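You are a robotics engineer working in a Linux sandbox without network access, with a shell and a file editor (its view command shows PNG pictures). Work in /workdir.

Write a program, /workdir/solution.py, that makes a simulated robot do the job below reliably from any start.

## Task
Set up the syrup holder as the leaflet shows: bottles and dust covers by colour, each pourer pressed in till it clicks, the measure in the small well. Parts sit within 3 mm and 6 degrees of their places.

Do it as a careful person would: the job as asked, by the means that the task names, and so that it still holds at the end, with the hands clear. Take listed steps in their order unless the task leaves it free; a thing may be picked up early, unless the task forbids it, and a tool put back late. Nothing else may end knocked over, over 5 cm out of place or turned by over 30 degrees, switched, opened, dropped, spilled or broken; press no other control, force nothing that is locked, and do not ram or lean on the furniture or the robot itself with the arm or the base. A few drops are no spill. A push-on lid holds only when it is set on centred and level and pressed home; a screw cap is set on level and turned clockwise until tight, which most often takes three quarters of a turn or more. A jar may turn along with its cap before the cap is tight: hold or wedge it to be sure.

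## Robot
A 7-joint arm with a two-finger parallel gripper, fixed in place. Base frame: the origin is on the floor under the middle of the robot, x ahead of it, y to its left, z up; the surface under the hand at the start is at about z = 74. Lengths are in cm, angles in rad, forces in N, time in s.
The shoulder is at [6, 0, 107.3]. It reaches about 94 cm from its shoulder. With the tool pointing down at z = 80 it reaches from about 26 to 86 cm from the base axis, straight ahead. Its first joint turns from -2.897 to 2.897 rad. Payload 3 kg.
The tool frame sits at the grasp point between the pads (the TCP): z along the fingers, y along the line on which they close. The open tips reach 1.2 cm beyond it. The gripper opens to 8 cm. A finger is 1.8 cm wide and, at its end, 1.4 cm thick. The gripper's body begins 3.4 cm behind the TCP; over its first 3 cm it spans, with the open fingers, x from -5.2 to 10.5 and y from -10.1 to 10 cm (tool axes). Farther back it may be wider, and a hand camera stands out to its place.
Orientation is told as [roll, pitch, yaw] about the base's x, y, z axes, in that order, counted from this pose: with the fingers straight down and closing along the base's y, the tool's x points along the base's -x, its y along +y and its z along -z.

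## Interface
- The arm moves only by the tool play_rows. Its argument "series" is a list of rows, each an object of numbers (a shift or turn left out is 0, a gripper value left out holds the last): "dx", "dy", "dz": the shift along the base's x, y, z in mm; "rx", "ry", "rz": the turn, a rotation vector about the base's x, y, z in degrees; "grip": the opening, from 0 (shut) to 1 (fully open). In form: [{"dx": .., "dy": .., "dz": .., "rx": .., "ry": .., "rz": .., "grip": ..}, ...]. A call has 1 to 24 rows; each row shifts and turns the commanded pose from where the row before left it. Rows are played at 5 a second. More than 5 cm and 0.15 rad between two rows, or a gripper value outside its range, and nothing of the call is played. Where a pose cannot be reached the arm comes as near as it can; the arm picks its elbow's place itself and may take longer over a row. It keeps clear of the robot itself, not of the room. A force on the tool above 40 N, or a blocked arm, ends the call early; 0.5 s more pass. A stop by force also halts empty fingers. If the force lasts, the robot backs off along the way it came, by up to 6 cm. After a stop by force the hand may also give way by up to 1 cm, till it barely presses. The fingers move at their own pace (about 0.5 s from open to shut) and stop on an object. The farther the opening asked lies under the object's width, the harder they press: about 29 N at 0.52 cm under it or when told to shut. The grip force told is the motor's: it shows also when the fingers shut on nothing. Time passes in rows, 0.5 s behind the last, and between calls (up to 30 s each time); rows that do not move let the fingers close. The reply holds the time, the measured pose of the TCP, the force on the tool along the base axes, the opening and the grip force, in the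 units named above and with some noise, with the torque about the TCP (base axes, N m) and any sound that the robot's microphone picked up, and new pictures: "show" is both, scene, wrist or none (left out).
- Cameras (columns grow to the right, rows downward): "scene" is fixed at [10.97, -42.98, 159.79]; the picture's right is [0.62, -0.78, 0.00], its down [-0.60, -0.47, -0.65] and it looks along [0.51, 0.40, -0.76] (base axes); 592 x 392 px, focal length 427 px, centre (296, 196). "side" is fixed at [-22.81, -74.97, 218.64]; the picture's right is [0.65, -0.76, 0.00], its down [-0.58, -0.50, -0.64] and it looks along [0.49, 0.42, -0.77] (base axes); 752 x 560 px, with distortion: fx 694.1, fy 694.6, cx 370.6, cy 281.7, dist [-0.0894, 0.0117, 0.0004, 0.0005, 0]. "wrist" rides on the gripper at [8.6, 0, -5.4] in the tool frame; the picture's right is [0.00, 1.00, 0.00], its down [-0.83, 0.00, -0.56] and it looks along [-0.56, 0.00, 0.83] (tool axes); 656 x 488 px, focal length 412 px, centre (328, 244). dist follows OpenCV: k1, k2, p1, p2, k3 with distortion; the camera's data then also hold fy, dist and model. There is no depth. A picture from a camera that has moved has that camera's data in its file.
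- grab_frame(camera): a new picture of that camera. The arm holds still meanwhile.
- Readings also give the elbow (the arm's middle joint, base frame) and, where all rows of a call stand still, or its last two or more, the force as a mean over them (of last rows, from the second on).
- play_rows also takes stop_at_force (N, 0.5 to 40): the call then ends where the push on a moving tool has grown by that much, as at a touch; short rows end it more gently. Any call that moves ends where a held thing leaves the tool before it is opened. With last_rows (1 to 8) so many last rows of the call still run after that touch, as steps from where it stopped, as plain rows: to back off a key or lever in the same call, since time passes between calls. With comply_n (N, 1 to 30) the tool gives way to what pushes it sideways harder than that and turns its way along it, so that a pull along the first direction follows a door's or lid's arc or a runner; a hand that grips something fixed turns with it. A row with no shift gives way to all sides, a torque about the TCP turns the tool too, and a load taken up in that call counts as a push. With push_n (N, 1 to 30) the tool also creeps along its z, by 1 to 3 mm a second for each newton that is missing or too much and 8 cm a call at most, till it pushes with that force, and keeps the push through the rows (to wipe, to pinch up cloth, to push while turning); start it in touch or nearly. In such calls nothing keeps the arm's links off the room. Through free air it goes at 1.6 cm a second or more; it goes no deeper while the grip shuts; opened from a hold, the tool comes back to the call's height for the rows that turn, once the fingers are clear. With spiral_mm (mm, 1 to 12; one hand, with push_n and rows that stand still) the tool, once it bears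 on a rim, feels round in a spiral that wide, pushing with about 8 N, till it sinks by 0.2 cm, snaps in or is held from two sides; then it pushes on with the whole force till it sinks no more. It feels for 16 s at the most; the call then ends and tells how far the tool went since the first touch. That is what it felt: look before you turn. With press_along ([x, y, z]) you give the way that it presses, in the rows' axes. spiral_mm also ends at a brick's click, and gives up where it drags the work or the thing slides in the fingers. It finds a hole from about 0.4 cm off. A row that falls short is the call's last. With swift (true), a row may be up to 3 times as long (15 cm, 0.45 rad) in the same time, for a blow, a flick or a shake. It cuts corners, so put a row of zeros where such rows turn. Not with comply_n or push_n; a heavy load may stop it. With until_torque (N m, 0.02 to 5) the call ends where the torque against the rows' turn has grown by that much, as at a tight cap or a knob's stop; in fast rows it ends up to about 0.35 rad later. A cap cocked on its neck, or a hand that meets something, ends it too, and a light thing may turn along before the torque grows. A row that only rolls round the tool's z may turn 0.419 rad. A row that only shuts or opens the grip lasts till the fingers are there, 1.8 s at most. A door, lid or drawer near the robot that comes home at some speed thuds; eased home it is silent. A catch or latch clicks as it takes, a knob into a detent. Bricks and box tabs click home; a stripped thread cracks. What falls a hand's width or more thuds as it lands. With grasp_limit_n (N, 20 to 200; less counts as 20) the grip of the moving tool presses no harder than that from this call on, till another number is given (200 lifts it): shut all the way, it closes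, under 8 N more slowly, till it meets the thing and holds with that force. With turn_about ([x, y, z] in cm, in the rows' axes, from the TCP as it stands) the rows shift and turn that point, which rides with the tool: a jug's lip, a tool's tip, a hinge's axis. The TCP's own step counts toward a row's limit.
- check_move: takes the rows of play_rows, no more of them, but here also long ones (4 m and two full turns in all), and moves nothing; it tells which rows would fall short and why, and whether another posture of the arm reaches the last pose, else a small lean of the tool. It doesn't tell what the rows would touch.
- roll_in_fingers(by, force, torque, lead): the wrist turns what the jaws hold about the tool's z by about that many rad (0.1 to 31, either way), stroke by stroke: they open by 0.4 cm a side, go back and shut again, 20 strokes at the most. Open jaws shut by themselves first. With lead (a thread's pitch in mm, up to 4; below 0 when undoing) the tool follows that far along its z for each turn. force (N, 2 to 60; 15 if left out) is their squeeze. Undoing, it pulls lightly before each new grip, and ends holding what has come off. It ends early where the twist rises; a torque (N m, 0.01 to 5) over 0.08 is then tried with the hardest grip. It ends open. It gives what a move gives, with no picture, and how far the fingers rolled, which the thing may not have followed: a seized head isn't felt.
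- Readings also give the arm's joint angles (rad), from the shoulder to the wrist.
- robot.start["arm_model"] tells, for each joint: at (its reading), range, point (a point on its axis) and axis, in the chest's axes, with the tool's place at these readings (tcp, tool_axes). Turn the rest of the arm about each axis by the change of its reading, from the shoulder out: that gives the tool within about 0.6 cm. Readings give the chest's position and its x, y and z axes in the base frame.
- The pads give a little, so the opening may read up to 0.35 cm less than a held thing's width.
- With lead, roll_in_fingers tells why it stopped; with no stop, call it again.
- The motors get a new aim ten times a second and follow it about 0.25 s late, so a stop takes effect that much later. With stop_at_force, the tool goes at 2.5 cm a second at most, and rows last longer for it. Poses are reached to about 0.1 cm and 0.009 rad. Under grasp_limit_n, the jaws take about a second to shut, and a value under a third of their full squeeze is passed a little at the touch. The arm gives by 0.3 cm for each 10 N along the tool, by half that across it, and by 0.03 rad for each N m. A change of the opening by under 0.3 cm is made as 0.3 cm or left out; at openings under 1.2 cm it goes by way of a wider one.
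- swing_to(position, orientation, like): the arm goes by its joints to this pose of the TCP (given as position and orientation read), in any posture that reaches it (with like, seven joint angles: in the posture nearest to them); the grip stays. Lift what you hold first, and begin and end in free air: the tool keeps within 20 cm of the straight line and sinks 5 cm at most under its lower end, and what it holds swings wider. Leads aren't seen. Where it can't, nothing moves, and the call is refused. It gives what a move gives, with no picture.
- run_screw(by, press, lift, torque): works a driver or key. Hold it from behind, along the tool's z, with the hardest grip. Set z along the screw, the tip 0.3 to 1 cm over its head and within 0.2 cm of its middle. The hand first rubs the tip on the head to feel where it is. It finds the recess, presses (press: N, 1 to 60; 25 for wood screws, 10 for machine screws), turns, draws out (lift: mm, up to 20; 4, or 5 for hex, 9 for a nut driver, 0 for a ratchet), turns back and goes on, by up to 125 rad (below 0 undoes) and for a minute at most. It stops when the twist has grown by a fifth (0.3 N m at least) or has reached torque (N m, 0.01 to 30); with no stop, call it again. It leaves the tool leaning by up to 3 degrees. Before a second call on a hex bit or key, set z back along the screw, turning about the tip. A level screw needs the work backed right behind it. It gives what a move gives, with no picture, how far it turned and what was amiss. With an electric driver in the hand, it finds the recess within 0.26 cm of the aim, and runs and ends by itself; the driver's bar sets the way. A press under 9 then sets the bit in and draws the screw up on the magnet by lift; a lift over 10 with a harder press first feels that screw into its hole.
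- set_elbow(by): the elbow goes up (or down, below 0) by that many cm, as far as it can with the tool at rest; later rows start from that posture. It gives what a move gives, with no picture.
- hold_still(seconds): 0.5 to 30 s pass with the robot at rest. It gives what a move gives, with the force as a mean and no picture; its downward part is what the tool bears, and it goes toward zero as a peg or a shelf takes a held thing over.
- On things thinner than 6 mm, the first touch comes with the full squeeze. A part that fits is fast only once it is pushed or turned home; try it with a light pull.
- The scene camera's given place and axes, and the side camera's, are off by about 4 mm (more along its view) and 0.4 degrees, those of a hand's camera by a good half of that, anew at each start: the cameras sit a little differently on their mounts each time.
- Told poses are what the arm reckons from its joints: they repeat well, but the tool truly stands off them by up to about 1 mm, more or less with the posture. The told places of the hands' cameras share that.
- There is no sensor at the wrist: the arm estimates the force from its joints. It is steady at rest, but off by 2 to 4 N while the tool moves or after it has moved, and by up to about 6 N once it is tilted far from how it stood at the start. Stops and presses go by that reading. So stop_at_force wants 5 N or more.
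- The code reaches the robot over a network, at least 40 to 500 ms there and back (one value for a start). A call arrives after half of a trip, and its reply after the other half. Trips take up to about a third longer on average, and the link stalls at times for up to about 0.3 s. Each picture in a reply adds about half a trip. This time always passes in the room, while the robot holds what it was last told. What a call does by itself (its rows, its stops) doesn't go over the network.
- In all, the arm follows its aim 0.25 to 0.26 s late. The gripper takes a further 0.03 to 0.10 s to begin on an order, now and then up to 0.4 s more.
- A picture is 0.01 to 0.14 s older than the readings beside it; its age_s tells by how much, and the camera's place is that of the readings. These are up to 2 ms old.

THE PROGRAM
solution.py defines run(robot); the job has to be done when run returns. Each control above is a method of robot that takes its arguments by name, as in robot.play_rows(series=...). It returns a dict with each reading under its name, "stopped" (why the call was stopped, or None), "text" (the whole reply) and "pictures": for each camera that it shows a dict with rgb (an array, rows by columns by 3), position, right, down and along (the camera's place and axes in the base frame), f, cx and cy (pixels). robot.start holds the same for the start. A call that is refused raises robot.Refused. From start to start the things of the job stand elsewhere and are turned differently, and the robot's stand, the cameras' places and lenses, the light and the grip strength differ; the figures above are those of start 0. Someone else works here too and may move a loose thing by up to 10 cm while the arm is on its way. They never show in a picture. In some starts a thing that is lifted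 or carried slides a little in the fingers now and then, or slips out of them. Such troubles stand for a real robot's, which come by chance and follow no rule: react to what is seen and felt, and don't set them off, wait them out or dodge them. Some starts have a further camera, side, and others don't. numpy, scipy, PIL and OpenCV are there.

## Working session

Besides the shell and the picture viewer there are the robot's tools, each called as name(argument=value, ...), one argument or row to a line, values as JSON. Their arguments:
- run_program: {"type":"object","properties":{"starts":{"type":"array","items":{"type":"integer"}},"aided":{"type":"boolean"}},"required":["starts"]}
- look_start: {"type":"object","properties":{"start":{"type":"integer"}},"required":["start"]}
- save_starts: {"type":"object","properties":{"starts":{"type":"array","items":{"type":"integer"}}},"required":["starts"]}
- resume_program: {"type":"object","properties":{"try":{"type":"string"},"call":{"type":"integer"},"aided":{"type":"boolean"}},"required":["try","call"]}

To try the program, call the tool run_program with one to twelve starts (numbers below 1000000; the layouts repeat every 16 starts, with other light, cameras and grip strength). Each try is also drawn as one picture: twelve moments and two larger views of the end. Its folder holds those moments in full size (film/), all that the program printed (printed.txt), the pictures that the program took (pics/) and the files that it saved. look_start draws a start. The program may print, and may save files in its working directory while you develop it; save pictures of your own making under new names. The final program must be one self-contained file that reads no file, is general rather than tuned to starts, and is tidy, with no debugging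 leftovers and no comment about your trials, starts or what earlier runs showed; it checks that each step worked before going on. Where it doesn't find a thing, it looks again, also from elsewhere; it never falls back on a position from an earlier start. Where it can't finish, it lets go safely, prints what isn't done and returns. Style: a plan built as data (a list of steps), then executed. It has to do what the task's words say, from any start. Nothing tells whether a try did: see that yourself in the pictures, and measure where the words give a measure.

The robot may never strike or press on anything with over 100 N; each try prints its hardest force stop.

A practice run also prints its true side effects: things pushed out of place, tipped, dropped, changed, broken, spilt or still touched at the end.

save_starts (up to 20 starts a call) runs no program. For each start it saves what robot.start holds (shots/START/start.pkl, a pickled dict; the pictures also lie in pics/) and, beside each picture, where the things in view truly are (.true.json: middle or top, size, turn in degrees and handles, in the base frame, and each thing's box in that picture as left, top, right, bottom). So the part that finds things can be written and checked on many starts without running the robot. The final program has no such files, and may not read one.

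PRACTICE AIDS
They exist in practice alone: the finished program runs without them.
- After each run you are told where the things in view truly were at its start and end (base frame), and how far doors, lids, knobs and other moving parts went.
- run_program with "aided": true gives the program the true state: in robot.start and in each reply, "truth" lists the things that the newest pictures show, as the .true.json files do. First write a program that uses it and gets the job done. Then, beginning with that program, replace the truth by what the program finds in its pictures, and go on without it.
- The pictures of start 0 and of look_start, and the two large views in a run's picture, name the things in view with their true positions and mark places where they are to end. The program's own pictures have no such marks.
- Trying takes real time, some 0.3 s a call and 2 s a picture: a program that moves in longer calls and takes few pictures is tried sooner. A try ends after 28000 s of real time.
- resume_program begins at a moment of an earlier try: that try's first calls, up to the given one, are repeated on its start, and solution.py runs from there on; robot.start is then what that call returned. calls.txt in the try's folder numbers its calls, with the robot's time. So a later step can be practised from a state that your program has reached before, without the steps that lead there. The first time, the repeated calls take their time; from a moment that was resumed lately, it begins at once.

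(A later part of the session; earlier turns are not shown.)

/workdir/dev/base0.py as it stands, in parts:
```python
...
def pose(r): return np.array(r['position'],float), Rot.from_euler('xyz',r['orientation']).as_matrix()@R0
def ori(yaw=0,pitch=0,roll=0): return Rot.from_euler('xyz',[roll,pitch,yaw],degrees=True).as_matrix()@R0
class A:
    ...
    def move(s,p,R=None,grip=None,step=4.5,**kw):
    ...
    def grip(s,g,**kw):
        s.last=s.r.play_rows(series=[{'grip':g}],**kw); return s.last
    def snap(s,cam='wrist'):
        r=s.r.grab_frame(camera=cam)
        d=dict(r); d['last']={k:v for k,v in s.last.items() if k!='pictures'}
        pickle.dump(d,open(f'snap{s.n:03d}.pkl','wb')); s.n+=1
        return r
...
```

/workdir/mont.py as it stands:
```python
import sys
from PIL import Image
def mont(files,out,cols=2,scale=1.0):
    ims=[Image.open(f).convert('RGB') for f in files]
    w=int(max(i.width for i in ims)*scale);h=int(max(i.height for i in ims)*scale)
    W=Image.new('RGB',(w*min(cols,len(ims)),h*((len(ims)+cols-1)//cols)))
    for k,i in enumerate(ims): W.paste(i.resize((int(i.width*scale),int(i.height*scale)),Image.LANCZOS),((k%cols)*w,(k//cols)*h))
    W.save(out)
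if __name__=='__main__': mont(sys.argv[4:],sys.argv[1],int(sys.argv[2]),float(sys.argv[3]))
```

View /workdir/v/a.png

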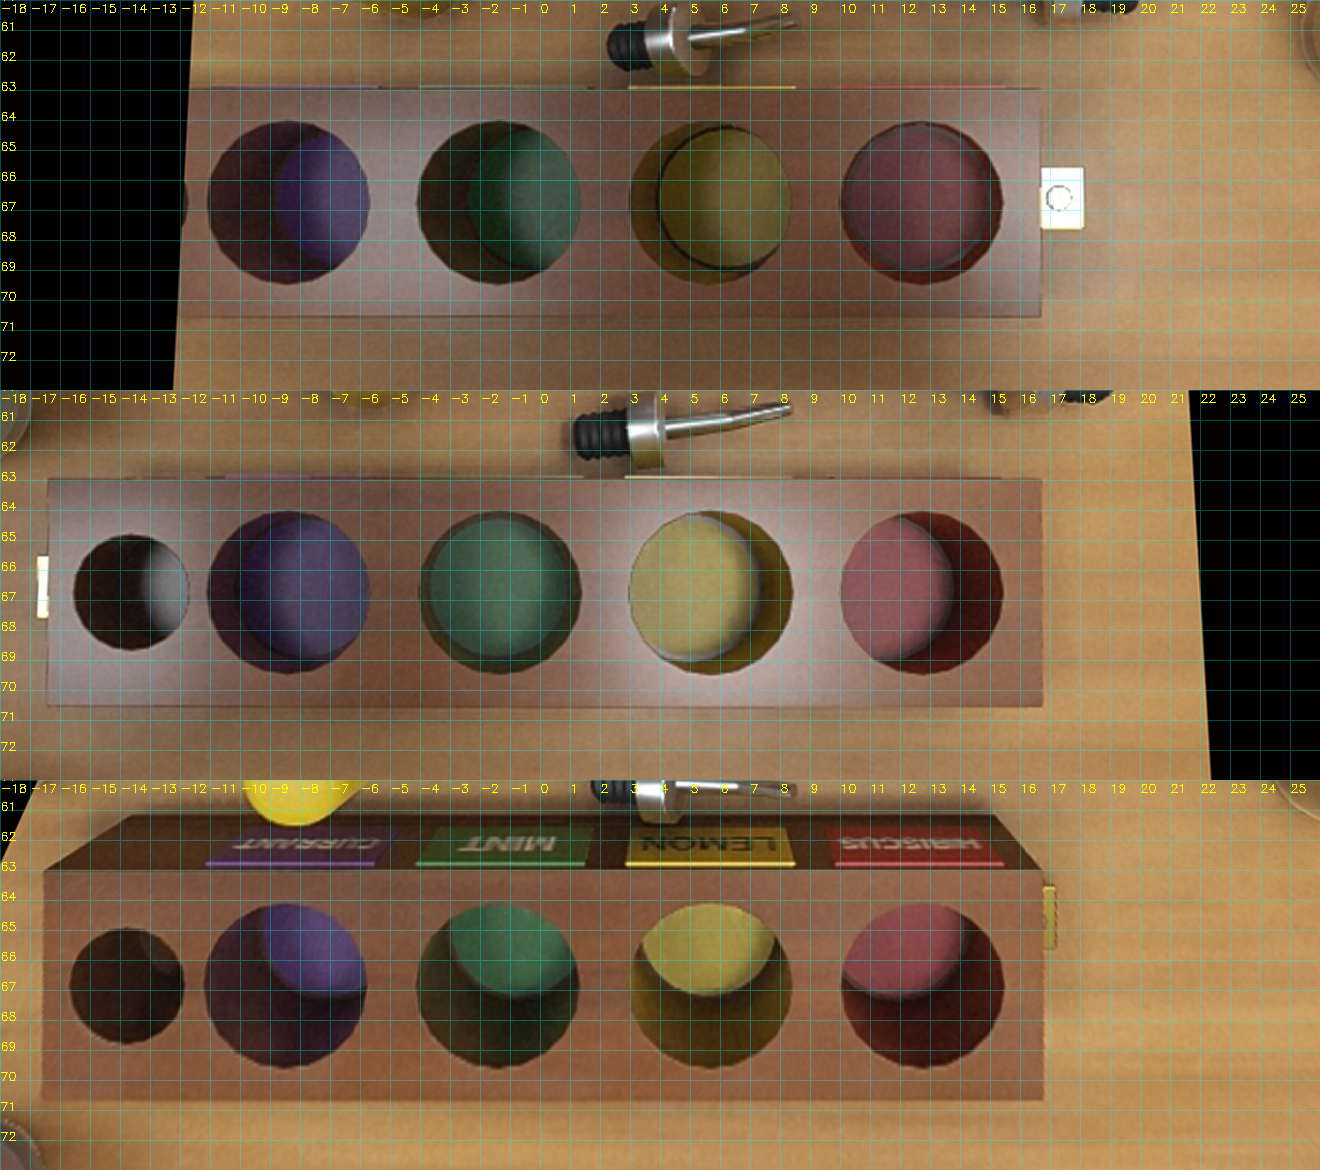

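```bash
cd /workdir; cat >> dev/base0.py <<'E'
def show(tag,r):
    t=r['text'].split('\n')
    print(tag,'|',' | '.join(l for l in t if not l.startswith(('chest','elbow','joints allow'))))
def tru(r,name):
    print('   TRUE',[(t['name'],t['centre'],t['yaw'],t['tilt']) for t in r.get('truth',[]) if name in t['name']])
E
cat dev/base0.py > solution.py; cat >> solution.py <<'E'
def run(robot):
    a=A(robot)
    a.move([60.2,29.4,100],ori(0),grip=0.6); a.snap()
    a.move([60.2,29.4,88.6]); show('grip',a.grip(0)); a.snap()
    show('lift',a.move([60.2,29.4,97])); 
    W=np.array([66.8,5.3,0])
    show('over',a.move(W+[0,0,94])); a.snap()
    show('down',a.move(W+[0,0,88.8],step=1,stop_at_force=6))
    if a.last['position'][2]>91:
        a.last=robot.play_rows(series=[{}]*2,push_n=8,spiral_mm=4); show('spiral',a.last)
        show('down',a.move([*a.last['position'][:2],88],step=1,stop_at_force=6))
    tru(a.snap(),'yellow syrup')
    a.grip(0.6); a.move([*a.last['position'][:2],103]); r=a.snap(); tru(r,'yellow syrup')
    B=np.array([t['centre'] for t in r['truth'] if 'yellow syrup' in t['name']][0])+[0,0,8]
    al=25
    ax=np.array([np.cos(np.radians(-41)),np.sin(np.radians(-41)),0])
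    g=np.array([45.3,8.5,75.6])-0.75*ax
    R=ori(-41,al)
    a.move(g+[0,0,20],R); a.move(g+[0,0,6]); a.snap()
    show('at',a.move(g,step=1,stop_at_force=8)); show('grip',a.grip(0)); tru(a.snap(),'pourer')
    a.move(g+[0,0,20]); tru(a.snap(),'pourer')
    R=ori(0,al+2-90)
    show('turn',a.move(B+[-8,0,8],R)); tru(a.snap(),'pourer')
    show('above',a.move(B+[0,0,4])); tru(a.snap(),'pourer'); a.snap('scene')
    for k in range(3):
        show('ins',a.move(B+[0,0,0.2],step=0.5,stop_at_force=6+9*k)); tru(a.snap(),'pourer')
        show('still',robot.hold_still(seconds=0.5))
    a.grip(0.55); a.move(pose(a.last)[0]-6*R[:,2]); tru(a.snap(),'pourer')
    a.move([50,0,105],ori(0))
    a.move([45.8,-3,90],grip=0.7); a.snap(); a.move([45.8,-3,80]); show('grip',a.grip(0,grasp_limit_n=25)); a.snap()
    a.move([45.8,-3,105]); a.move(B+[0,0,13]); a.snap(); a.snap('scene')
    show('cover',a.move(B+[0,0,3],step=1,stop_at_force=6)); tru(a.snap(),'purple dust')
    a.grip(0.7); a.move(B+[0,0,18]); tru(a.snap(),'purple dust'); a.snap('scene')
E
```

```text
(no output)
```

run_program(
  starts=[1],
  aided=true,
)

```text
start 1: the program ran to its end; ended at 72 s after 54 calls; force stops 0; side effects: none; picture: runs/006_start1/film.png
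truly, at the start (base frame, cm): red syrup bottle middle [76.4, -22.1, 82.0], turned -149.0 degrees; red dust cover middle [52.1, -20.4, 77.9], turned 51.0 degrees; yellow syrup bottle middle [60.2, 29.4, 82.0], turned -114.0 degrees; yellow dust cover middle [57.9, -6.4, 77.9], turned -85.0 degrees; green syrup bottle middle [59.4, -21.6, 82.0], turned -103.0 degrees; green dust cover middle [48.3, -30.6, 77.9], turned 134.0 degrees; purple syrup bottle middle [79.7, 32.9, 82.0], turned 9.0 degrees; purple dust cover middle [45.8, -3.0, 77.9], turned 109.0 degrees; copper thimble measure middle [47.8, 31.7, 77.1], turned -46.0 degrees; steel pourer middle [58.6, 16.5, 75.3], turned -95.0 degrees; steel pourer middle [54.4, 12.5, 78.3], turned -90.0 degrees; steel pourer middle [45.3, 8.5, 75.3], turned -41.0 degrees; steel pourer middle [60.6, 5.0, 75.9], turned -113.0 degrees; pourer block middle [54.4, 10.0, 75.3], turned -90.0 degrees
truly, at the end (base frame, cm): red syrup bottle middle [76.4, -22.1, 82.0], turned -149.0 degrees; red dust cover middle [52.1, -20.4, 77.9], turned 51.0 degrees; yellow syrup bottle middle [60.1, 29.7, 82.0], turned -105.0 degrees; yellow dust cover middle [57.9, -6.4, 77.9], turned -85.0 degrees; green syrup bottle middle [59.4, -21.6, 82.0], turned -103.0 degrees; green dust cover middle [48.3, -30.6, 77.9], turned 134.0 degrees; purple syrup bottle middle [79.7, 32.9, 82.0], turned 9.0 degrees; purple dust cover middle [58.4, 29.5, 95.3], turned 104.0 degrees; copper thimble measure middle [47.8, 31.7, 77.1], turned -46.0 degrees; steel pourer middle [58.6, 16.5, 75.3], turned -95.0 degrees; steel pourer middle [54.4, 12.5, 78.3], turned -90.0 degrees; steel pourer middle [60.1, 29.7, 91.7], turned 178.0 degrees; steel pourer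 middle [60.6, 5.0, 75.9], turned -113.0 degrees; pourer block middle [54.4, 10.0, 75.3], turned -90.0 degrees; brass spacer middle [47.7, 56.0, 78.6], turned -90.0 degrees; black drip valve middle [55.4, 59.3, 77.0], turned -90.0 degrees
, ('steel pourer', [60.3, 29.7, 91.7], 178.0, 0), ('steel pourer', [60.6, 5.0, 75.9], -113.0, 72), ('pourer block', [54.4, 10.0, 75.3], -90.0, 0)]
still | clock: 44.0 | position: [60.17, 29.7, 90.94] | orientation: [0.004, -1.103, -0.005] | wrist_force: [-0.8, 1.0, -1.4] | mean force: [-0.87, 1.12, -1.28] | torque: [0.24, -0.28, -0.32] | gripper_width: 2.66 | grasp_force: 27.8 | joint angles: [-1.349, -1.244, 1.838, 2.375, -0.265, -0.478, 1.562]
ins | clock: 45.1 | position: [60.2, 29.7, 90.93] | orientation: [0.014, -1.108, -0.016] | wrist_force: [-3.0, 0.1, 16.7] | torque: [0.07, -0.14, -0.36] | gripper_width: 2.66 | grasp_force: 28.1 | joint angles: [-1.351, -1.251, 1.841, 2.374, -0.255, -0.482, 1.564]
   TRUE [('steel pourer', [58.6, 16.5, 75.3], -95.0, 92), ('steel pourer', [54.4, 12.5, 78.3], -90.0, 0), ('steel pourer', [60.3, 29.7, 91.7], 178.0, 1), ('steel pourer', [60.6, 5.0, 75.9], -113.0, 72), ('pourer block', [54.4, 10.0, 75.3], -90.0, 0)]
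still | clock: 46.9 | position: [60.2, 29.71, 90.92] | orientation: [0.016, -1.108, -0.018] | wrist_force: [-2.9, 0.1, 16.4] | mean force: [-2.87, 0.23, 16.38] | torque: [0.09, -0.17, -0.34] | gripper_width: 2.66 | grasp_force: 27.9 | joint angles: [-1.351, -1.253, 1.841, 2.374, -0.253, -0.482, 1.564]
   TRUE [('steel pourer', [58.6, 16.5, 75.3], -95.0, 92), ('steel pourer', [54.4, 12.5, 78.3], -90.0, 0), ('steel pourer', [60.1, 29.7, 91.7], 178.0, 0), ('steel pourer', [60.6, 5.0, 75.9], -113.0, 72), ('pourer block', [54.4, 10.0, 75.3], -90.0, 0)]
grip | clock: 59.2 | position: [45.69, -3.0, 79.96] | orientation: [0.002, 0.0, 0.0] | wrist_force: [-1.0, 0.2, 0.2] | mean force: [-0.99, 0.1, 0.32] | torque: [0.04, -0.19, -0.13] | gripper_width: 3.14 | grasp_force: 25.1 | joint angles: [-0.049, 0.215, -0.021, 2.712, 0.028, 0.215, -0.096]
STOP stopped in row 5: the force on the tool changed by as much as was asked; the commanded pose now lies on the row's line, as far along as the tool got
cover | clock: 67.7 | position: [60.25, 29.66, 99.18] | orientation: [0.002, 0.0, 0.0] | wrist_force: [-0.2, -0.5, 0.0] | torque: [0.01, -0.19, 0.13] | gripper_width: 3.14 | grasp_force: 24.7 | joint angles: [0.234, 0.298, 0.286, 1.895, -0.099, 0.96, 0.567] | stopped in row 5: the force on the tool changed by as much as was asked; the commanded pose now lies on the row's line, as far along as the tool got
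   TRUE [('purple dust cover', [60.3, 29.7, 97.3], 108.0, 1)]
   TRUE [('purple dust cover', [58.4, 29.5, 95.3], 104.0, 40)]
```

```bash
cd /workdir; cut -c1-420 runs/006_start1/printed.txt | sed 's/wrist_force/F/; s/joint angles/q/; s/orientation/o/; s/position/p/' | head -40
```

```text
grip | clock: 7.3 | p: [60.25, 29.38, 88.58] | o: [0.002, 0.0, 0.0] | F: [-0.5, -0.1, 0.0] | mean force: [-0.41, 0.06, 0.0] | torque: [-0.14, -0.22, -0.02] | gripper_width: 2.53 | grasp_force: 28.2 | q: [0.293, 0.454, 0.213, 1.962, -0.136, 0.738, 0.585]
STOP stopped in row 2: the held thing left the tool; the commanded pose is now the measured one
lift | clock: 8.9 | p: [60.18, 29.4, 96.98] | o: [0.002, 0.0, 0.0] | F: [-1.0, 0.3, -0.9] | torque: [-0.02, -0.28, -0.13] | gripper_width: 0.0 | grasp_force: 22.2 | q: [0.279, 0.318, 0.234, 1.925, -0.091, 0.908, 0.557] | stopped in row 2: the held thing left the tool; the commanded pose is now the measured one
over | clock: 10.9 | p: [66.71, 5.22, 93.95] | o: [0.004, 0.002, 0.002] | F: [-0.7, -0.3, 0.8] | torque: [-0.04, -0.28, -0.12] | gripper_width: 0.0 | grasp_force: 22.0 | q: [-0.005, 0.337, 0.096, 1.974, -0.038, 0.834, 0.11]
down | clock: 14.2 | p: [66.87, 5.33, 88.79] | o: [0.0, 0.0, 0.0] | F: [-0.2, 0.1, 0.5] | torque: [-0.1, -0.09, 0.01] | gripper_width: 0.0 | grasp_force: 22.1 | q: [0.002, 0.429, 0.087, 1.986, -0.054, 0.73, 0.122]
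   TRUE [('yellow syrup bottle', [60.2, 29.7, 82.0], -105.0, 0)]
   TRUE [('yellow syrup bottle', [60.2, 29.7, 82.0], -105.0, 0)]
at | clock: 25.1 | p: [44.72, 8.97, 75.55] | o: [-0.005, 0.435, -0.714] | F: [0.3, 1.0, 1.2] | torque: [-0.29, 0.01, 0.0] | gripper_width: 4.83 | grasp_force: 0.0 | q: [0.016, 0.421, 0.127, 2.47, 0.482, 0.607, 0.407]
grip | clock: 26.9 | p: [44.72, 8.97, 75.56] | o: [-0.005, 0.435, -0.714] | F: [0.4, 1.1, 1.1] | mean force: [0.44, 1.14, 1.17] | torque: [-0.3, 0.01, 0.0] | gripper_width: 2.66 | grasp_force: 27.8 | q: [0.016, 0.421, 0.127, 2.471, 0.482, 0.606, 0.407]
   TRUE [('steel pourer', [58.6, 16.5, 75.3], -95.0, 92), ('steel pourer', [54.4, 12.5, 78.3], -90.0, 0), ('steel pourer', [45.3, 8.5, 75.4], 3.0, 92), ('steel pourer', [60.6, 5.0, 75.9], -113.0, 72), ('pourer block', [54.4, 10.0, 75.3], -90.0, 0)]
   TRUE [('steel pourer', [58.6, 16.5, 75.3], -95.0, 92), ('steel pourer', [54.4, 12.5, 78.3], -90.0, 0), ('steel pourer', [45.3, 8.5, 95.4], -4.0, 92), ('steel pourer', [60.6, 5.0, 75.9], -113.0, 72), ('pourer block', [54.4, 10.0, 75.3], -90.0, 0)]
turn | clock: 33.6 | p: [52.15, 29.67, 98.08] | o: [0.007, -1.101, -0.007] | F: [-1.7, 0.6, -2.5] | torque: [0.06, -0.25, -0.34] | gripper_width: 2.66 | grasp_force: 27.9 | q: [-1.023, -1.225, 1.513, 2.555, -0.815, -0.442, 1.997]
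   TRUE [('steel pourer', [58.6, 16.5, 75.3], -95.0, 92), ('steel pourer', [54.4, 12.5, 78.3], -90.0, 0), ('steel pourer', [52.4, 29.7, 98.9], 178.0, 4), ('steel pourer', [60.6, 5.0, 75.9], -113.0, 72), ('pourer block', [54.4, 10.0, 75.3], -90.0, 0)]
above | clock: 35.4 | p: [60.19, 29.74, 93.95] | o: [0.007, -1.101, -0.009] | F: [-0.5, 1.9, -1.1] | torque: [0.17, -0.04, -0.43] | gripper_width: 2.66 | grasp_force: 27.6 | q: [-1.321, -1.215, 1.742, 2.375, -0.452, -0.464, 1.682]
   TRUE [('steel pourer', [58.6, 16.5, 75.3], -95.0, 92), ('steel pourer', [54.4, 12.5, 78.3], -90.0, 0), ('steel pourer', [60.4, 29.7, 94.7], 178.0, 4), ('steel pourer', [60.6, 5.0, 75.9], -113.0, 72), ('pourer block', [54.4, 10.0, 75.3], -90.0, 0)]
STOP stopped in row 8: the force on the tool changed by as much as was asked; the commanded pose now lies on the row's line, as far along as the tool got
ins | clock: 38.8 | p: [60.18, 29.75, 91.42] | o: [0.012, -1.103, -0.013] | F: [-0.8, 1.3, -1.3] | torque: [0.01, -0.21, -0.37] | gripper_width: 2.66 | grasp_force: 28.3 | q: [-1.347, -1.234, 1.829, 2.377, -0.278, -0.476, 1.564] | stopped in row 8: the force on the tool changed by as much as was asked; the commanded pose now lies on the row's line, as far along as the tool got
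   TRUE [('steel pourer', [58.6, 16.5, 75.3], -95.0, 92), ('steel pourer', [54.4, 12.5, 78.3], -90.0, 0), ('steel pourer', [60.4, 29.7, 92.2], 178.0, 3), ('steel pourer', [60.6, 5.0, 75.9], -113.0, 72), ('pourer block', [54.4, 10.0, 75.3], -90.0, 0)]
still | clock: 40.5 | p: [60.19, 29.74, 91.42] | o: [0.012, -1.103, -0.013] | F: [-0.9, 1.3, -1.2] | mean force: [-0.88, 1.25, -1.26] | torque: [0.03, -0.2, -0.36] | gripper_width: 2.66 | grasp_force: 28.2 | q: [-1.347, -1.234, 1.829, 2.377, -0.278, -0.476, 1.564]
STOP stopped in row 3: the force on the tool changed by as much as was asked; the commanded pose now lies on the row's line, as far along as the tool got
ins | clock: 42.2 | p: [60.17, 29.7, 90.94] | o: [0.007, -1.101, -0.009] | F: [-1.1, 1.0, -0.1] | torque: [0.24, -0.24, -0.33] | gripper_width: 2.66 | grasp_force: 28.1 | q: [-1.351, -1.243, 1.84, 2.375, -0.267, -0.478, 1.562] | heard: snap | stopped in row 3: the force on the tool changed by as much as was asked; the commanded pose now lies on the row's line, as far along as the
   TRUE [('steel pourer', [58.6, 16.5, 75.3], -95.0, 92), ('steel pourer', [54.4, 12.5, 78.3], -90.0, 0), ('steel pourer', [60.3, 29.7, 91.7], 178.0, 0), ('steel pourer', [60.6, 5.0, 75.9], -113.0, 72), ('pourer block', [54.4, 10.0, 75.3], -90.0, 0)]
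still | clock: 44.0 | p: [60.17, 29.7, 90.94] | o: [0.004, -1.103, -0.005] | F: [-0.8, 1.0, -1.4] | mean force: [-0.87, 1.12, -1.28] | torque: [0.24, -0.28, -0.32] | gripper_width: 2.66 | grasp_force: 27.8 | q: [-1.349, -1.244, 1.838, 2.375, -0.265, -0.478, 1.562]
ins | clock: 45.1 | p: [60.2, 29.7, 90.93] | o: [0.014, -1.108, -0.016] | F: [-3.0, 0.1, 16.7] | torque: [0.07, -0.14, -0.36] | gripper_width: 2.66 | grasp_force: 28.1 | q: [-1.351, -1.251, 1.841, 2.374, -0.255, -0.482, 1.564]
   TRUE [('steel pourer', [58.6, 16.5, 75.3], -95.0, 92), ('steel pourer', [54.4, 12.5, 78.3], -90.0, 0), ('steel pourer', [60.3, 29.7, 91.7], 178.0, 1), ('steel pourer', [60.6, 5.0, 75.9], -113.0, 72), ('pourer block', [54.4, 10.0, 75.3], -90.0, 0)]
still | clock: 46.9 | p: [60.2, 29.71, 90.92] | o: [0.016, -1.108, -0.018] | F: [-2.9, 0.1, 16.4] | mean force: [-2.87, 0.23, 16.38] | torque: [0.09, -0.17, -0.34] | gripper_width: 2.66 | grasp_force: 27.9 | q: [-1.351, -1.253, 1.841, 2.374, -0.253, -0.482, 1.564]
   TRUE [('steel pourer', [58.6, 16.5, 75.3], -95.0, 92), ('steel pourer', [54.4, 12.5, 78.3], -90.0, 0), ('steel pourer', [60.1, 29.7, 91.7], 178.0, 0), ('steel pourer', [60.6, 5.0, 75.9], -113.0, 72), ('pourer block', [54.4, 10.0, 75.3], -90.0, 0)]
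grip | clock: 59.2 | p: [45.69, -3.0, 79.96] | o: [0.002, 0.0, 0.0] | F: [-1.0, 0.2, 0.2] | mean force: [-0.99, 0.1, 0.32] | torque: [0.04, -0.19, -0.13] | gripper_width: 3.14 | grasp_force: 25.1 | q: [-0.049, 0.215, -0.021, 2.712, 0.028, 0.215, -0.096]
STOP stopped in row 5: the force on the tool changed by as much as was asked; the commanded pose now lies on the row's line, as far along as the tool got
cover | clock: 67.7 | p: [60.25, 29.66, 99.18] | o: [0.002, 0.0, 0.0] | F: [-0.2, -0.5, 0.0] | torque: [0.01, -0.19, 0.13] | gripper_width: 3.14 | grasp_force: 24.7 | q: [0.234, 0.298, 0.286, 1.895, -0.099, 0.96, 0.567] | stopped in row 5: the force on the tool changed by as much as was asked; the commanded pose now lies on the row's line, as far along as the tool got
   TRUE [('purple dust cover', [60.3, 29.7, 97.3], 108.0, 1)]
   TRUE [('purple dust cover', [58.4, 29.5, 95.3], 104.0, 40)]
```

View /workdir/runs/006_start1/film.png

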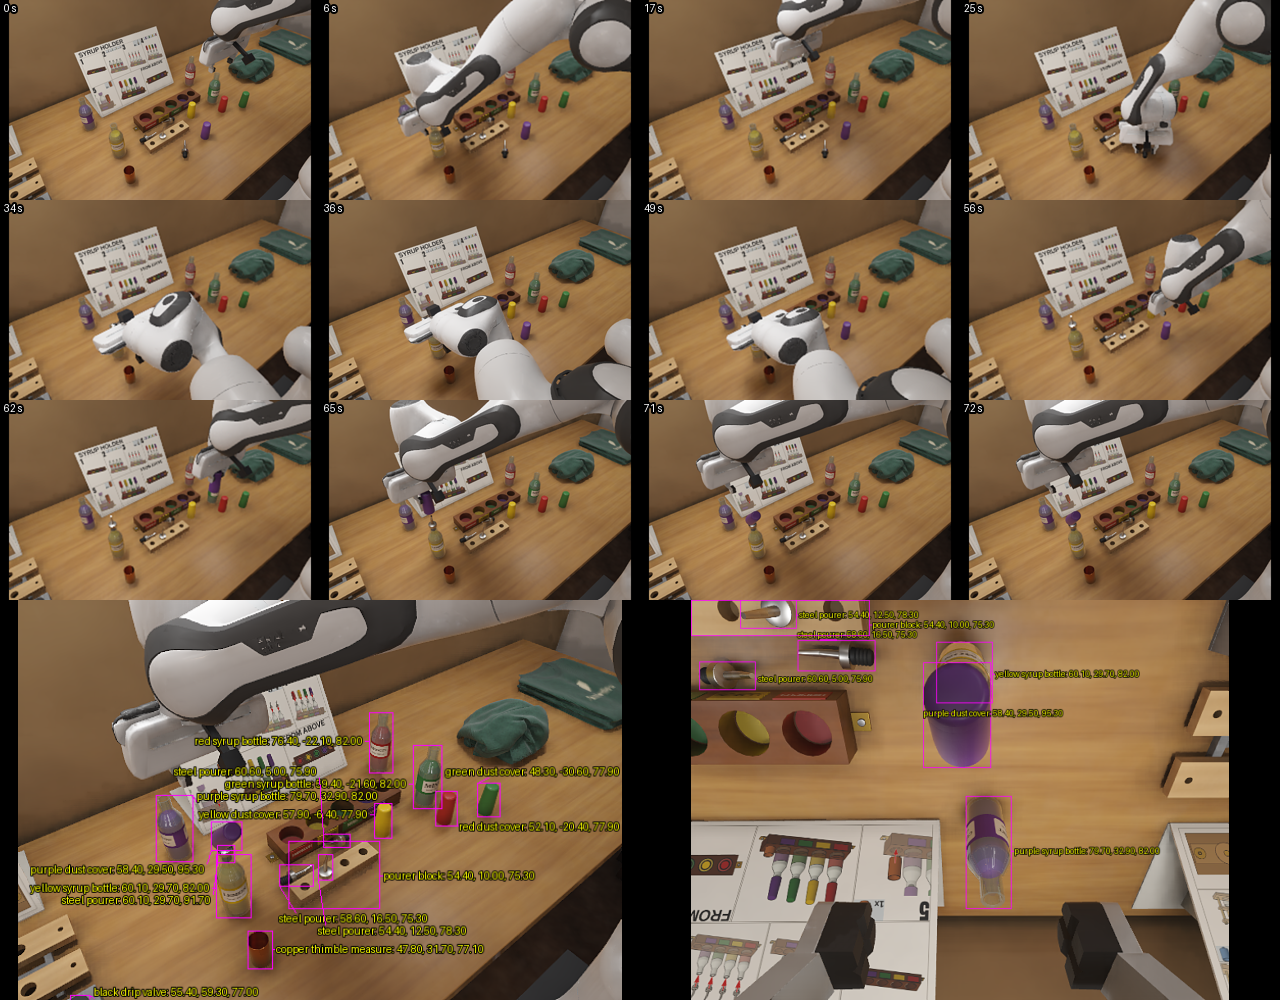

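```bash
cd /workdir; tail -14 runs/006_start1/calls.txt; cat > dev/p.sh <<'E'
#!/bin/bash
# print a run's log compactly
d=$(ls -d /workdir/runs/*/ | tail -1); [ -n "$1" ] && d=$(ls -d /workdir/runs/$1*/)
sed 's/wrist_force/F/; s/joint angles/q/; s/orientation/o/; s/position/p/; s/gripper_width/w/; s/grasp_force/g/; s/the force on the tool changed by as much as was asked.*/force/' $d/printed.txt | cut -c1-${2:-330}
E
chmod +x dev/p.sh; cat dev/base0.py > solution.py; cat >> solution.py <<'E'
def run(robot):
    a=A(robot)
    show('s',robot.start)
    z=a.last['position'][2]
    for k in range(12):
        z=[101,100,99.5,99,98.5,98,97.5,97,96.5,96,95.5,95][k]
        r=a.move([60.2,29.7,z],step=0.5)
        print(r['position'],r['wrist_force'],r['stopped'],r.get('heard'))
        if r['wrist_force'][2]>6: break
    tru(a.snap(),'purple dust'); 
    a.grip(0.7); a.move([60.2,29.7,105]); tru(a.snap(),'purple dust')
    # bottle lift
    a.move([59.4,-21.6,105],grip=0.7); a.move([59.4,-21.6,87.6]); show('g',a.grip(0,grasp_limit_n=200))
    for z in (88,89,90,92):
        show('l',a.move([59.4,-21.6,z],step=0.5)); tru(a.snap(),'green syrup')
    show('h',robot.hold_still(seconds=3)); tru(a.snap(),'green syrup')
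    show('l',a.move([59.4,-21.6,100],step=4.5)); tru(a.snap(),'green syrup')
    W=np.array([66.8,-1.7,0])
    show('over',a.move(W+[0,0,94])); tru(a.snap(),'green syrup')
    show('down',a.move(W+[0,0,87.8],step=1,stop_at_force=8))
    if a.last['position'][2]>91:
        a.last=robot.play_rows(series=[{}]*2,push_n=8,spiral_mm=4); show('spiral',a.last)
        show('down',a.move([*a.last['position'][:2],87],step=1,stop_at_force=8))
    tru(a.snap(),'green syrup')
    a.grip(0.6); a.move([*a.last['position'][:2],103]); r=a.snap(); tru(r,'green syrup')
E
```

```text
41 55.9 s grab_frame
42 57.4 s play_rows
43 59.2 s play_rows
44 59.6 s grab_frame
45 61.7 s play_rows
46 64.1 s play_rows
47 64.5 s grab_frame
48 64.9 s grab_frame
49 67.7 s play_rows
50 68.0 s grab_frame
51 69.4 s play_rows
52 70.6 s play_rows
53 70.9 s grab_frame
54 71.3 s grab_frame
```

resume_program(
  try="006_start1",
  call=46,
  aided=true,
)

```text
start 1: the program ran to its end; ended at 132 s after 40 calls; force stops 0; side effects: none; picture: runs/007_start1/film.png
truly, at the start (base frame, cm): red syrup bottle middle [76.4, -22.1, 82.0], turned -149.0 degrees; red dust cover middle [52.1, -20.4, 77.9], turned 51.0 degrees; yellow syrup bottle middle [60.2, 29.4, 82.0], turned -114.0 degrees; yellow dust cover middle [57.9, -6.4, 77.9], turned -85.0 degrees; green syrup bottle middle [59.4, -21.6, 82.0], turned -103.0 degrees; green dust cover middle [48.3, -30.6, 77.9], turned 134.0 degrees; purple syrup bottle middle [79.7, 32.9, 82.0], turned 9.0 degrees; purple dust cover middle [45.8, -3.0, 77.9], turned 109.0 degrees; copper thimble measure middle [47.8, 31.7, 77.1], turned -46.0 degrees; steel pourer middle [58.6, 16.5, 75.3], turned -95.0 degrees; steel pourer middle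 [54.4, 12.5, 78.3], turned -90.0 degrees; steel pourer middle [45.3, 8.5, 75.3], turned -41.0 degrees; steel pourer middle [60.6, 5.0, 75.9], turned -113.0 degrees; pourer block middle [54.4, 10.0, 75.3], turned -90.0 degrees
truly, at the end (base frame, cm): red syrup bottle middle [76.4, -22.1, 82.0], turned -149.0 degrees; red dust cover middle [52.1, -20.4, 77.9], turned 51.0 degrees; yellow syrup bottle middle [60.1, 29.7, 82.0], turned -105.0 degrees; yellow dust cover middle [57.9, -6.4, 77.9], turned -85.0 degrees; green syrup bottle middle [66.3, -1.6, 82.8], turned -105.0 degrees; green dust cover middle [48.3, -30.6, 77.9], turned 134.0 degrees; purple syrup bottle middle [79.7, 32.9, 82.0], turned 9.0 degrees; purple dust cover middle [60.1, 29.7, 93.0], turned 107.0 degrees; copper thimble measure middle [47.8, 31.7, 77.1], turned -46.0 degrees; steel pourer middle [58.6, 16.5, 75.3], turned -95.0 degrees; steel pourer middle [54.4, 12.5, 78.3], turned -90.0 degrees; steel pourer middle [60.1, 29.7, 91.7], turned 178.0 degrees; steel pourer middle [60.6, 5.0, 75.9], turned -113.0 degrees; leaflet middle [90.8, 5.6, 87.3], turned -90.0 degrees; pourer block middle [54.4, 10.0, 75.3], turned -90.0 degrees
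, 0.8, -4.04] | torque: [-0.07, -0.28, -0.23] | gripper_width: 2.66 | grasp_force: 27.4 | joint angles: [-0.257, 0.286, -0.129, 2.114, 0.051, 0.747, -0.419]
   TRUE [('green syrup bottle', [59.5, -21.6, 85.9], -106.0, 0)]
l | clock: 101.6 | position: [59.35, -21.57, 99.97] | orientation: [-0.002, 0.005, 0.0] | wrist_force: [-0.7, 0.6, -4.5] | torque: [-0.07, -0.2, -0.05] | gripper_width: 2.66 | grasp_force: 26.6 | joint angles: [-0.25, 0.161, -0.138, 2.056, 0.024, 0.93, -0.401]
   TRUE [('green syrup bottle', [59.4, -21.6, 94.0], -106.0, 1)]
over | clock: 104.8 | position: [66.79, -1.86, 94.08] | orientation: [-0.002, 0.004, 0.0] | wrist_force: [-0.3, 0.3, -3.6] | torque: [-0.04, -0.15, -0.08] | gripper_width: 2.62 | grasp_force: 25.9 | joint angles: [-0.028, 0.332, -0.003, 1.976, 0.0, 0.836, -0.03]
   TRUE [('green syrup bottle', [66.8, -1.8, 88.0], -106.0, 1)]
STOP stopped in row 4: the force on the tool changed by as much as was asked; the commanded pose now lies on the row's line, as far along as the tool got
down | clock: 107.2 | position: [66.75, -1.83, 92.04] | orientation: [-0.002, 0.004, 0.0] | wrist_force: [-1.4, -0.3, -2.8] | torque: [-0.01, -0.27, -0.13] | gripper_width: 2.62 | grasp_force: 25.6 | joint angles: [-0.026, 0.363, -0.003, 1.986, 0.0, 0.794, -0.03] | stopped in row 4: the force on the tool changed by as much as was asked; the commanded pose now lies on the row's line, as far along as the tool got
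spiral | clock: 126.7 | position: [66.77, -1.79, 89.14] | orientation: [0.009, -0.009, -0.021] | wrist_force: [-0.5, 3.8, 5.8] | mean force: [-1.47, 3.05, 3.81] | torque: [0.41, -0.15, -0.05] | gripper_width: 2.5 | grasp_force: 27.3 | joint angles: [-0.03, 0.41, -0.002, 2.005, 0.014, 0.717, -0.021] | the tool went since the first touch: [-0.03, 0.0, 0.16]
STOP stopped in row 2: the force on the tool changed by as much as was asked; the commanded pose now lies on the row's line, as far along as the tool got
down | clock: 127.9 | position: [66.69, -1.79, 89.15] | orientation: [0.01, -0.007, -0.009] | wrist_force: [-1.4, 3.5, 0.1] | torque: [0.42, -0.11, -0.17] | gripper_width: 2.46 | grasp_force: 27.7 | joint angles: [-0.033, 0.408, 0.002, 2.007, 0.014, 0.719, -0.033] | stopped in row 2: the force on the tool changed by as much as was asked; the commanded pose now lies on the row's line, as far along as the tool got
   TRUE [('green syrup bottle', [66.6, -1.7, 82.9], -105.0, 3)]
   TRUE [('green syrup bottle', [66.3, -1.6, 82.8], -105.0, 0)]
```

```bash
/workdir/dev/p.sh
```

```text
s | clock: 64.1 | p: [60.26, 29.69, 102.99] | o: [0.002, 0.0, 0.0] | F: [-1.2, -0.4, -0.9] | torque: [0.0, -0.28, -0.22] | w: 3.14 | g: 25.1 | q: [0.229, 0.258, 0.293, 1.852, -0.084, 1.045, 0.557]
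[60.28, 29.62, 101.02] [-0.4, 0.4, 0.7] None None
[60.11, 29.75, 99.99] [-0.3, -0.1, 0.2] None None
[60.23, 29.69, 99.5] [-0.7, -0.4, 0.5] None None
[60.24, 29.7, 99.22] [-1.5, -0.7, 4.7] None None
[60.16, 29.66, 98.3] [-1.4, -0.5, 0.3] None None
[60.22, 29.73, 97.97] [-1.2, -0.6, -0.4] None None
[60.24, 29.75, 97.56] [-1.0, 0.2, -0.8] None None
[60.17, 29.67, 96.97] [-1.3, 0.2, 0.3] None None
[60.18, 29.69, 96.5] [-1.1, -0.1, 0.7] None None
[60.16, 29.67, 96.0] [-1.6, -0.1, 0.8] None None
[60.26, 29.64, 95.46] [-1.1, 0.6, 0.7] None None
[60.23, 29.74, 95.04] [-1.2, -0.2, 0.2] None None
   TRUE [('purple dust cover', [60.3, 29.8, 93.1], 108.0, 1)]
   TRUE [('purple dust cover', [60.1, 29.7, 93.0], 107.0, 1)]
g | clock: 88.7 | p: [59.36, -21.56, 87.6] | o: [0.002, 0.0, 0.0] | F: [-0.6, 0.9, 0.2] | mean force: [-0.55, 0.87, 0.26] | torque: [-0.09, -0.23, 0.06] | w: 3.1 | g: 27.7 | q: [-0.264, 0.367, -0.12, 2.126, 0.072, 0.653, -0.433]
l | clock: 90.2 | p: [59.42, -21.56, 88.03] | o: [0.0, 0.002, 0.0] | F: [-1.1, 2.0, -0.2] | torque: [0.05, -0.33, -0.08] | w: 2.66 | g: 27.5 | q: [-0.262, 0.36, -0.122, 2.124, 0.068, 0.661, -0.431]
   TRUE [('green syrup bottle', [59.5, -21.6, 82.0], -106.0, 0)]
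l | clock: 91.8 | p: [59.42, -21.64, 88.88] | o: [-0.002, 0.004, 0.0] | F: [-2.1, 0.6, -4.7] | torque: [0.07, -0.35, -0.14] | w: 2.66 | g: 27.0 | q: [-0.26, 0.344, -0.124, 2.121, 0.063, 0.682, -0.426]
   TRUE [('green syrup bottle', [59.5, -21.6, 82.9], -106.0, 0)]
l | clock: 93.6 | p: [59.39, -21.61, 90.05] | o: [-0.002, 0.004, 0.0] | F: [-1.4, 0.6, -4.6] | torque: [-0.01, -0.29, -0.13] | w: 2.66 | g: 27.3 | q: [-0.258, 0.321, -0.127, 2.121, 0.058, 0.707, -0.424]
   TRUE [('green syrup bottle', [59.5, -21.6, 84.0], -106.0, 0)]
l | clock: 95.7 | p: [59.42, -21.6, 91.98] | o: [-0.002, 0.002, 0.0] | F: [-0.8, 0.8, -4.0] | torque: [-0.05, -0.26, -0.22] | w: 2.66 | g: 27.3 | q: [-0.257, 0.286, -0.131, 2.114, 0.051, 0.747, -0.419]
   TRUE [('green syrup bottle', [59.5, -21.6, 86.0], -106.0, 0)]
h | clock: 100.0 | p: [59.42, -21.6, 91.96] | o: [-0.002, 0.004, 0.0] | F: [-0.9, 0.9, -4.0] | mean force: [-0.85, 0.8, -4.04] | torque: [-0.07, -0.28, -0.23] | w: 2.66 | g: 27.4 | q: [-0.257, 0.286, -0.129, 2.114, 0.051, 0.747, -0.419]
   TRUE [('green syrup bottle', [59.5, -21.6, 85.9], -106.0, 0)]
l | clock: 101.6 | p: [59.35, -21.57, 99.97] | o: [-0.002, 0.005, 0.0] | F: [-0.7, 0.6, -4.5] | torque: [-0.07, -0.2, -0.05] | w: 2.66 | g: 26.6 | q: [-0.25, 0.161, -0.138, 2.056, 0.024, 0.93, -0.401]
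   TRUE [('green syrup bottle', [59.4, -21.6, 94.0], -106.0, 1)]
over | clock: 104.8 | p: [66.79, -1.86, 94.08] | o: [-0.002, 0.004, 0.0] | F: [-0.3, 0.3, -3.6] | torque: [-0.04, -0.15, -0.08] | w: 2.62 | g: 25.9 | q: [-0.028, 0.332, -0.003, 1.976, 0.0, 0.836, -0.03]
   TRUE [('green syrup bottle', [66.8, -1.8, 88.0], -106.0, 1)]
STOP stopped in row 4: force
down | clock: 107.2 | p: [66.75, -1.83, 92.04] | o: [-0.002, 0.004, 0.0] | F: [-1.4, -0.3, -2.8] | torque: [-0.01, -0.27, -0.13] | w: 2.62 | g: 25.6 | q: [-0.026, 0.363, -0.003, 1.986, 0.0, 0.794, -0.03] | stopped in row 4: force
spiral | clock: 126.7 | p: [66.77, -1.79, 89.14] | o: [0.009, -0.009, -0.021] | F: [-0.5, 3.8, 5.8] | mean force: [-1.47, 3.05, 3.81] | torque: [0.41, -0.15, -0.05] | w: 2.5 | g: 27.3 | q: [-0.03, 0.41, -0.002, 2.005, 0.014, 0.717, -0.021] | the tool went since the first touch: [-0.03, 0.0, 0.16]
STOP stopped in row 2: force
down | clock: 127.9 | p: [66.69, -1.79, 89.15] | o: [0.01, -0.007, -0.009] | F: [-1.4, 3.5, 0.1] | torque: [0.42, -0.11, -0.17] | w: 2.46 | g: 27.7 | q: [-0.033, 0.408, 0.002, 2.007, 0.014, 0.719, -0.033] | stopped in row 2: force
   TRUE [('green syrup bottle', [66.6, -1.7, 82.9], -105.0, 3)]
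   TRUE [('green syrup bottle', [66.3, -1.6, 82.8], -105.0, 0)]
```

save_starts(
  starts=[100,101,102,103,104,105,106,107,108,109,110,111,112,113,114,115,116,117,118,119],
)

```text
shots/100: start.pkl, pics/000_scene.true.json, pics/000_wrist.true.json, pics/000_side.true.json
shots/101: start.pkl, pics/000_scene.true.json, pics/000_wrist.true.json, pics/000_side.true.json
shots/102: start.pkl, pics/000_scene.true.json, pics/000_wrist.true.json, pics/000_side.true.json
shots/103: start.pkl, pics/000_scene.true.json, pics/000_wrist.true.json, pics/000_side.true.json
shots/104: start.pkl, pics/000_scene.true.json, pics/000_wrist.true.json, pics/000_side.true.json
shots/105: start.pkl, pics/000_scene.true.json, pics/000_wrist.true.json, pics/000_side.true.json
shots/106: start.pkl, pics/000_scene.true.json, pics/000_wrist.true.json, pics/000_side.true.json
shots/107: start.pkl, pics/000_scene.true.json, pics/000_wrist.true.json, pics/000_side.true.json
shots/108: start.pkl, pics/000_scene.true.json, pics/000_wrist.true.json, pics/000_side.true.json
shots/109: start.pkl, pics/000_scene.true.json, pics/000_wrist.true.json, pics/000_side.true.json
shots/110: start.pkl, pics/000_scene.true.json, pics/000_wrist.true.json, pics/000_side.true.json
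shots/111: start.pkl, pics/000_scene.true.json, pics/000_wrist.true.json, pics/000_side.true.json
shots/112: start.pkl, pics/000_scene.true.json, pics/000_wrist.true.json, pics/000_side.true.json
shots/113: start.pkl, pics/000_scene.true.json, pics/000_wrist.true.json, pics/000_side.true.json
shots/114: start.pkl, pics/000_scene.true.json, pics/000_wrist.true.json, pics/000_side.true.json
shots/115: start.pkl, pics/000_scene.true.json, pics/000_wrist.true.json, pics/000_side.true.json
shots/116: start.pkl, pics/000_scene.true.json, pics/000_wrist.true.json, pics/000_side.true.json
shots/117: start.pkl, pics/000_scene.true.json, pics/000_wrist.true.json, pics/000_side.true.json
shots/118: start.pkl, pics/000_scene.true.json, pics/000_wrist.true.json, pics/000_side.true.json
shots/119: start.pkl, pics/000_scene.true.json, pics/000_wrist.true.json, pics/000_side.true.json
```

```bash
cd /workdir; python3 -c "
import pickle,numpy as np,sys
sys.path.insert(0,'dev')
from camutil import *
for s in list(range(0,16,3))+list(range(100,120)):
    d=pickle.load(open(f'shots/{s}/start.pkl','rb')); w=d['pictures']['wrist']; p,R=pose(d)
    print(s,d['position'],d['orientation'],list(d['pictures']),w['rgb'].shape,w['f'],w.get('dist'),np.round(R.T@(w['position']-p),2),np.round(R.T@w['along'],3),d['pictures']['scene'].get('dist'),d['pictures']['scene']['position'])
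"; python3 mont.py v/a.png 4 0.5 $(for s in $(seq 100 119); do echo shots/$s/pics/000_wrist.png; done)
```

```text
0 [36.91, 31.5, 100.74] [0.0, 0.0, 0.0] ['scene', 'wrist', 'side'] (488, 656, 3) 411.7 None [ 8.59  0.   -5.51] [-0.562  0.     0.827] None [ 10.97 -42.98 159.79]
3 [32.64, 35.91, 99.17] [0.0, 0.0, 0.0] ['scene', 'wrist', 'side'] (488, 656, 3) 411.7 None [ 8.55  0.01 -5.5 ] [-0.564 -0.001  0.826] None [  9.61 -35.81 147.96]
6 [41.82, 0.0, 105.44] [0.0, 0.0, 0.0] ['scene', 'wrist', 'side'] (488, 656, 3) 411.7 None [ 8.54  0.01 -5.5 ] [-0.563 -0.001  0.826] None [-41.73  65.86 185.51]
9 [36.75, -31.65, 106.2] [0.0, 0.0, 0.0] ['scene', 'wrist', 'side'] (488, 656, 3) 411.7 None [ 8.57  0.01 -5.49] [-0.562  0.001  0.827] None [ 34.2   56.43 146.03]
12 [42.68, 6.48, 105.61] [-0.002, -0.001, 0.002] ['scene', 'wrist', 'side'] (488, 656, 3) 411.7 None [ 8.56  0.02 -5.49] [-0.562  0.     0.827] None [ 37.62 -53.74 161.26]
15 [7.33, -49.88, 107.77] [0.002, -0.002, 0.0] ['scene', 'wrist', 'side'] (488, 656, 3) 411.7 None [ 8.58  0.   -5.53] [-0.562  0.001  0.827] None [ 38.36  24.68 165.36]
100 [50.9, 2.68, 100.57] [0.0, 0.0, 0.0] ['scene', 'wrist', 'side'] (488, 656, 3) 411.7 None [ 8.57  0.01 -5.53] [-0.563 -0.001  0.827] None [ -4.71 -43.24 145.21]
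101 [43.09, 22.28, 100.59] [0.0, 0.0, 0.0] ['scene', 'wrist', 'side'] (488, 656, 3) 411.7 None [ 8.56  0.02 -5.5 ] [-0.563  0.     0.827] None [ 23.81  74.43 143.64]
102 [17.59, 33.76, 108.45] [0.0, 0.0, 0.0] ['scene', 'wrist', 'side'] (488, 656, 3) 411.7 None [ 8.55  0.01 -5.53] [-0.562  0.001  0.828] None [ 30.02 -64.99 157.27]
103 [43.12, 11.93, 108.79] [0.0, 0.002, 0.0] ['scene', 'wrist', 'side'] (488, 656, 3) 411.7 None [ 8.58  0.01 -5.48] [-0.563 -0.     0.826] None [-20.42  64.76 137.94]
104 [44.04, 29.6, 109.07] [-0.002, 0.002, 0.002] ['scene', 'wrist', 'side'] (488, 656, 3) 411.7 None [ 8.56  0.01 -5.54] [-0.562  0.001  0.827] None [  5.49  61.56 132.72]
105 [46.41, -9.38, 105.66] [0.0, 0.0, 0.0] ['scene', 'wrist', 'side'] (488, 656, 3) 411.7 None [ 8.54 -0.02 -5.51] [-0.563 -0.     0.826] None [  4.65 -99.05 161.34]
106 [40.79, -13.19, 103.87] [0.0, 0.0, 0.0] ['scene', 'wrist', 'side'] (488, 656, 3) 411.7 None [ 8.55  0.   -5.51] [-0.563  0.     0.826] None [-38.03 -38.87 141.62]
107 [38.14, 33.72, 108.24] [0.0, 0.0, 0.0] ['scene', 'wrist', 'side'] (488, 656, 3) 411.7 None [ 8.57  0.   -5.49] [-0.562  0.     0.827] None [ -7.47  75.53 144.9 ]
108 [42.78, 22.58, 108.33] [-0.002, 0.002, 0.0] ['scene', 'wrist', 'side'] (488, 656, 3) 411.7 None [ 8.55 -0.03 -5.48] [-0.564 -0.     0.826] None [ 30.48 -43.61 164.07]
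109 [39.66, 1.63, 102.96] [0.002, -0.002, -0.002] ['scene', 'wrist', 'side'] (488, 656, 3) 411.7 None [ 8.58  0.02 -5.48] [-0.563  0.     0.826] None [ -2.11 -79.44 166.23]
110 [45.28, -22.11, 104.84] [0.0, 0.002, 0.0] ['scene', 'wrist', 'side'] (488, 656, 3) 411.7 None [ 8.6  -0.02 -5.51] [-0.563  0.001  0.826] None [ 38.24  58.45 152.97]
111 [36.96, -31.39, 105.3] [0.0, 0.002, 0.0] ['scene', 'wrist', 'side'] (488, 656, 3) 411.7 None [ 8.57 -0.03 -5.5 ] [-0.563  0.001  0.826] None [ 73.85  38.93 140.01]
112 [38.57, 13.95, 102.62] [0.0, 0.0, 0.0] ['scene', 'wrist', 'side'] (488, 656, 3) 411.7 None [ 8.57 -0.01 -5.5 ] [-0.564  0.     0.826] None [ 14.92 -86.95 178.04]
113 [40.45, 10.08, 108.65] [0.0, 0.0, 0.0] ['scene', 'wrist', 'side'] (488, 656, 3) 411.7 None [ 8.58  0.04 -5.53] [-0.563  0.001  0.826] None [ 21.53 -42.71 159.49]
114 [43.8, 33.47, 106.39] [0.0, 0.0, 0.0] ['scene', 'wrist', 'side'] (488, 656, 3) 411.7 None [ 8.56  0.   -5.5 ] [-0.563  0.001  0.826] None [-15.48  65.4  159.07]
115 [44.37, 8.51, 99.62] [0.004, 0.0, -0.007] ['scene', 'wrist', 'side'] (488, 656, 3) 411.7 None [ 8.54 -0.02 -5.49] [-0.562 -0.001  0.827] None [ -7.54 100.37 160.41]
116 [52.81, -10.36, 101.05] [0.0, 0.0, 0.0] ['scene', 'wrist', 'side'] (488, 656, 3) 411.7 None [ 8.55 -0.02 -5.5 ] [-0.561 -0.     0.828] None [ 35.54  46.91 156.19]
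117 [45.21, 30.42, 99.28] [0.0, -0.002, 0.0] ['scene', 'wrist', 'side'] (488, 656, 3) 411.7 None [ 8.56 -0.02 -5.5 ] [-0.561 -0.001  0.828] None [ 21.72 -35.94 146.61]
118 [15.34, 40.87, 108.07] [0.0, 0.0, 0.0] ['scene', 'wrist', 'side'] (488, 656, 3) 411.7 None [ 8.56 -0.02 -5.52] [-0.561 -0.001  0.828] None [ 32.69 -21.46 156.68]
119 [17.32, 38.88, 102.0] [0.0, 0.0, 0.0] ['scene', 'wrist', 'side'] (488, 656, 3) 411.7 None [ 8.55  0.   -5.53] [-0.562 -0.002  0.828] None [ 55.38 -39.92 145.6 ]
```

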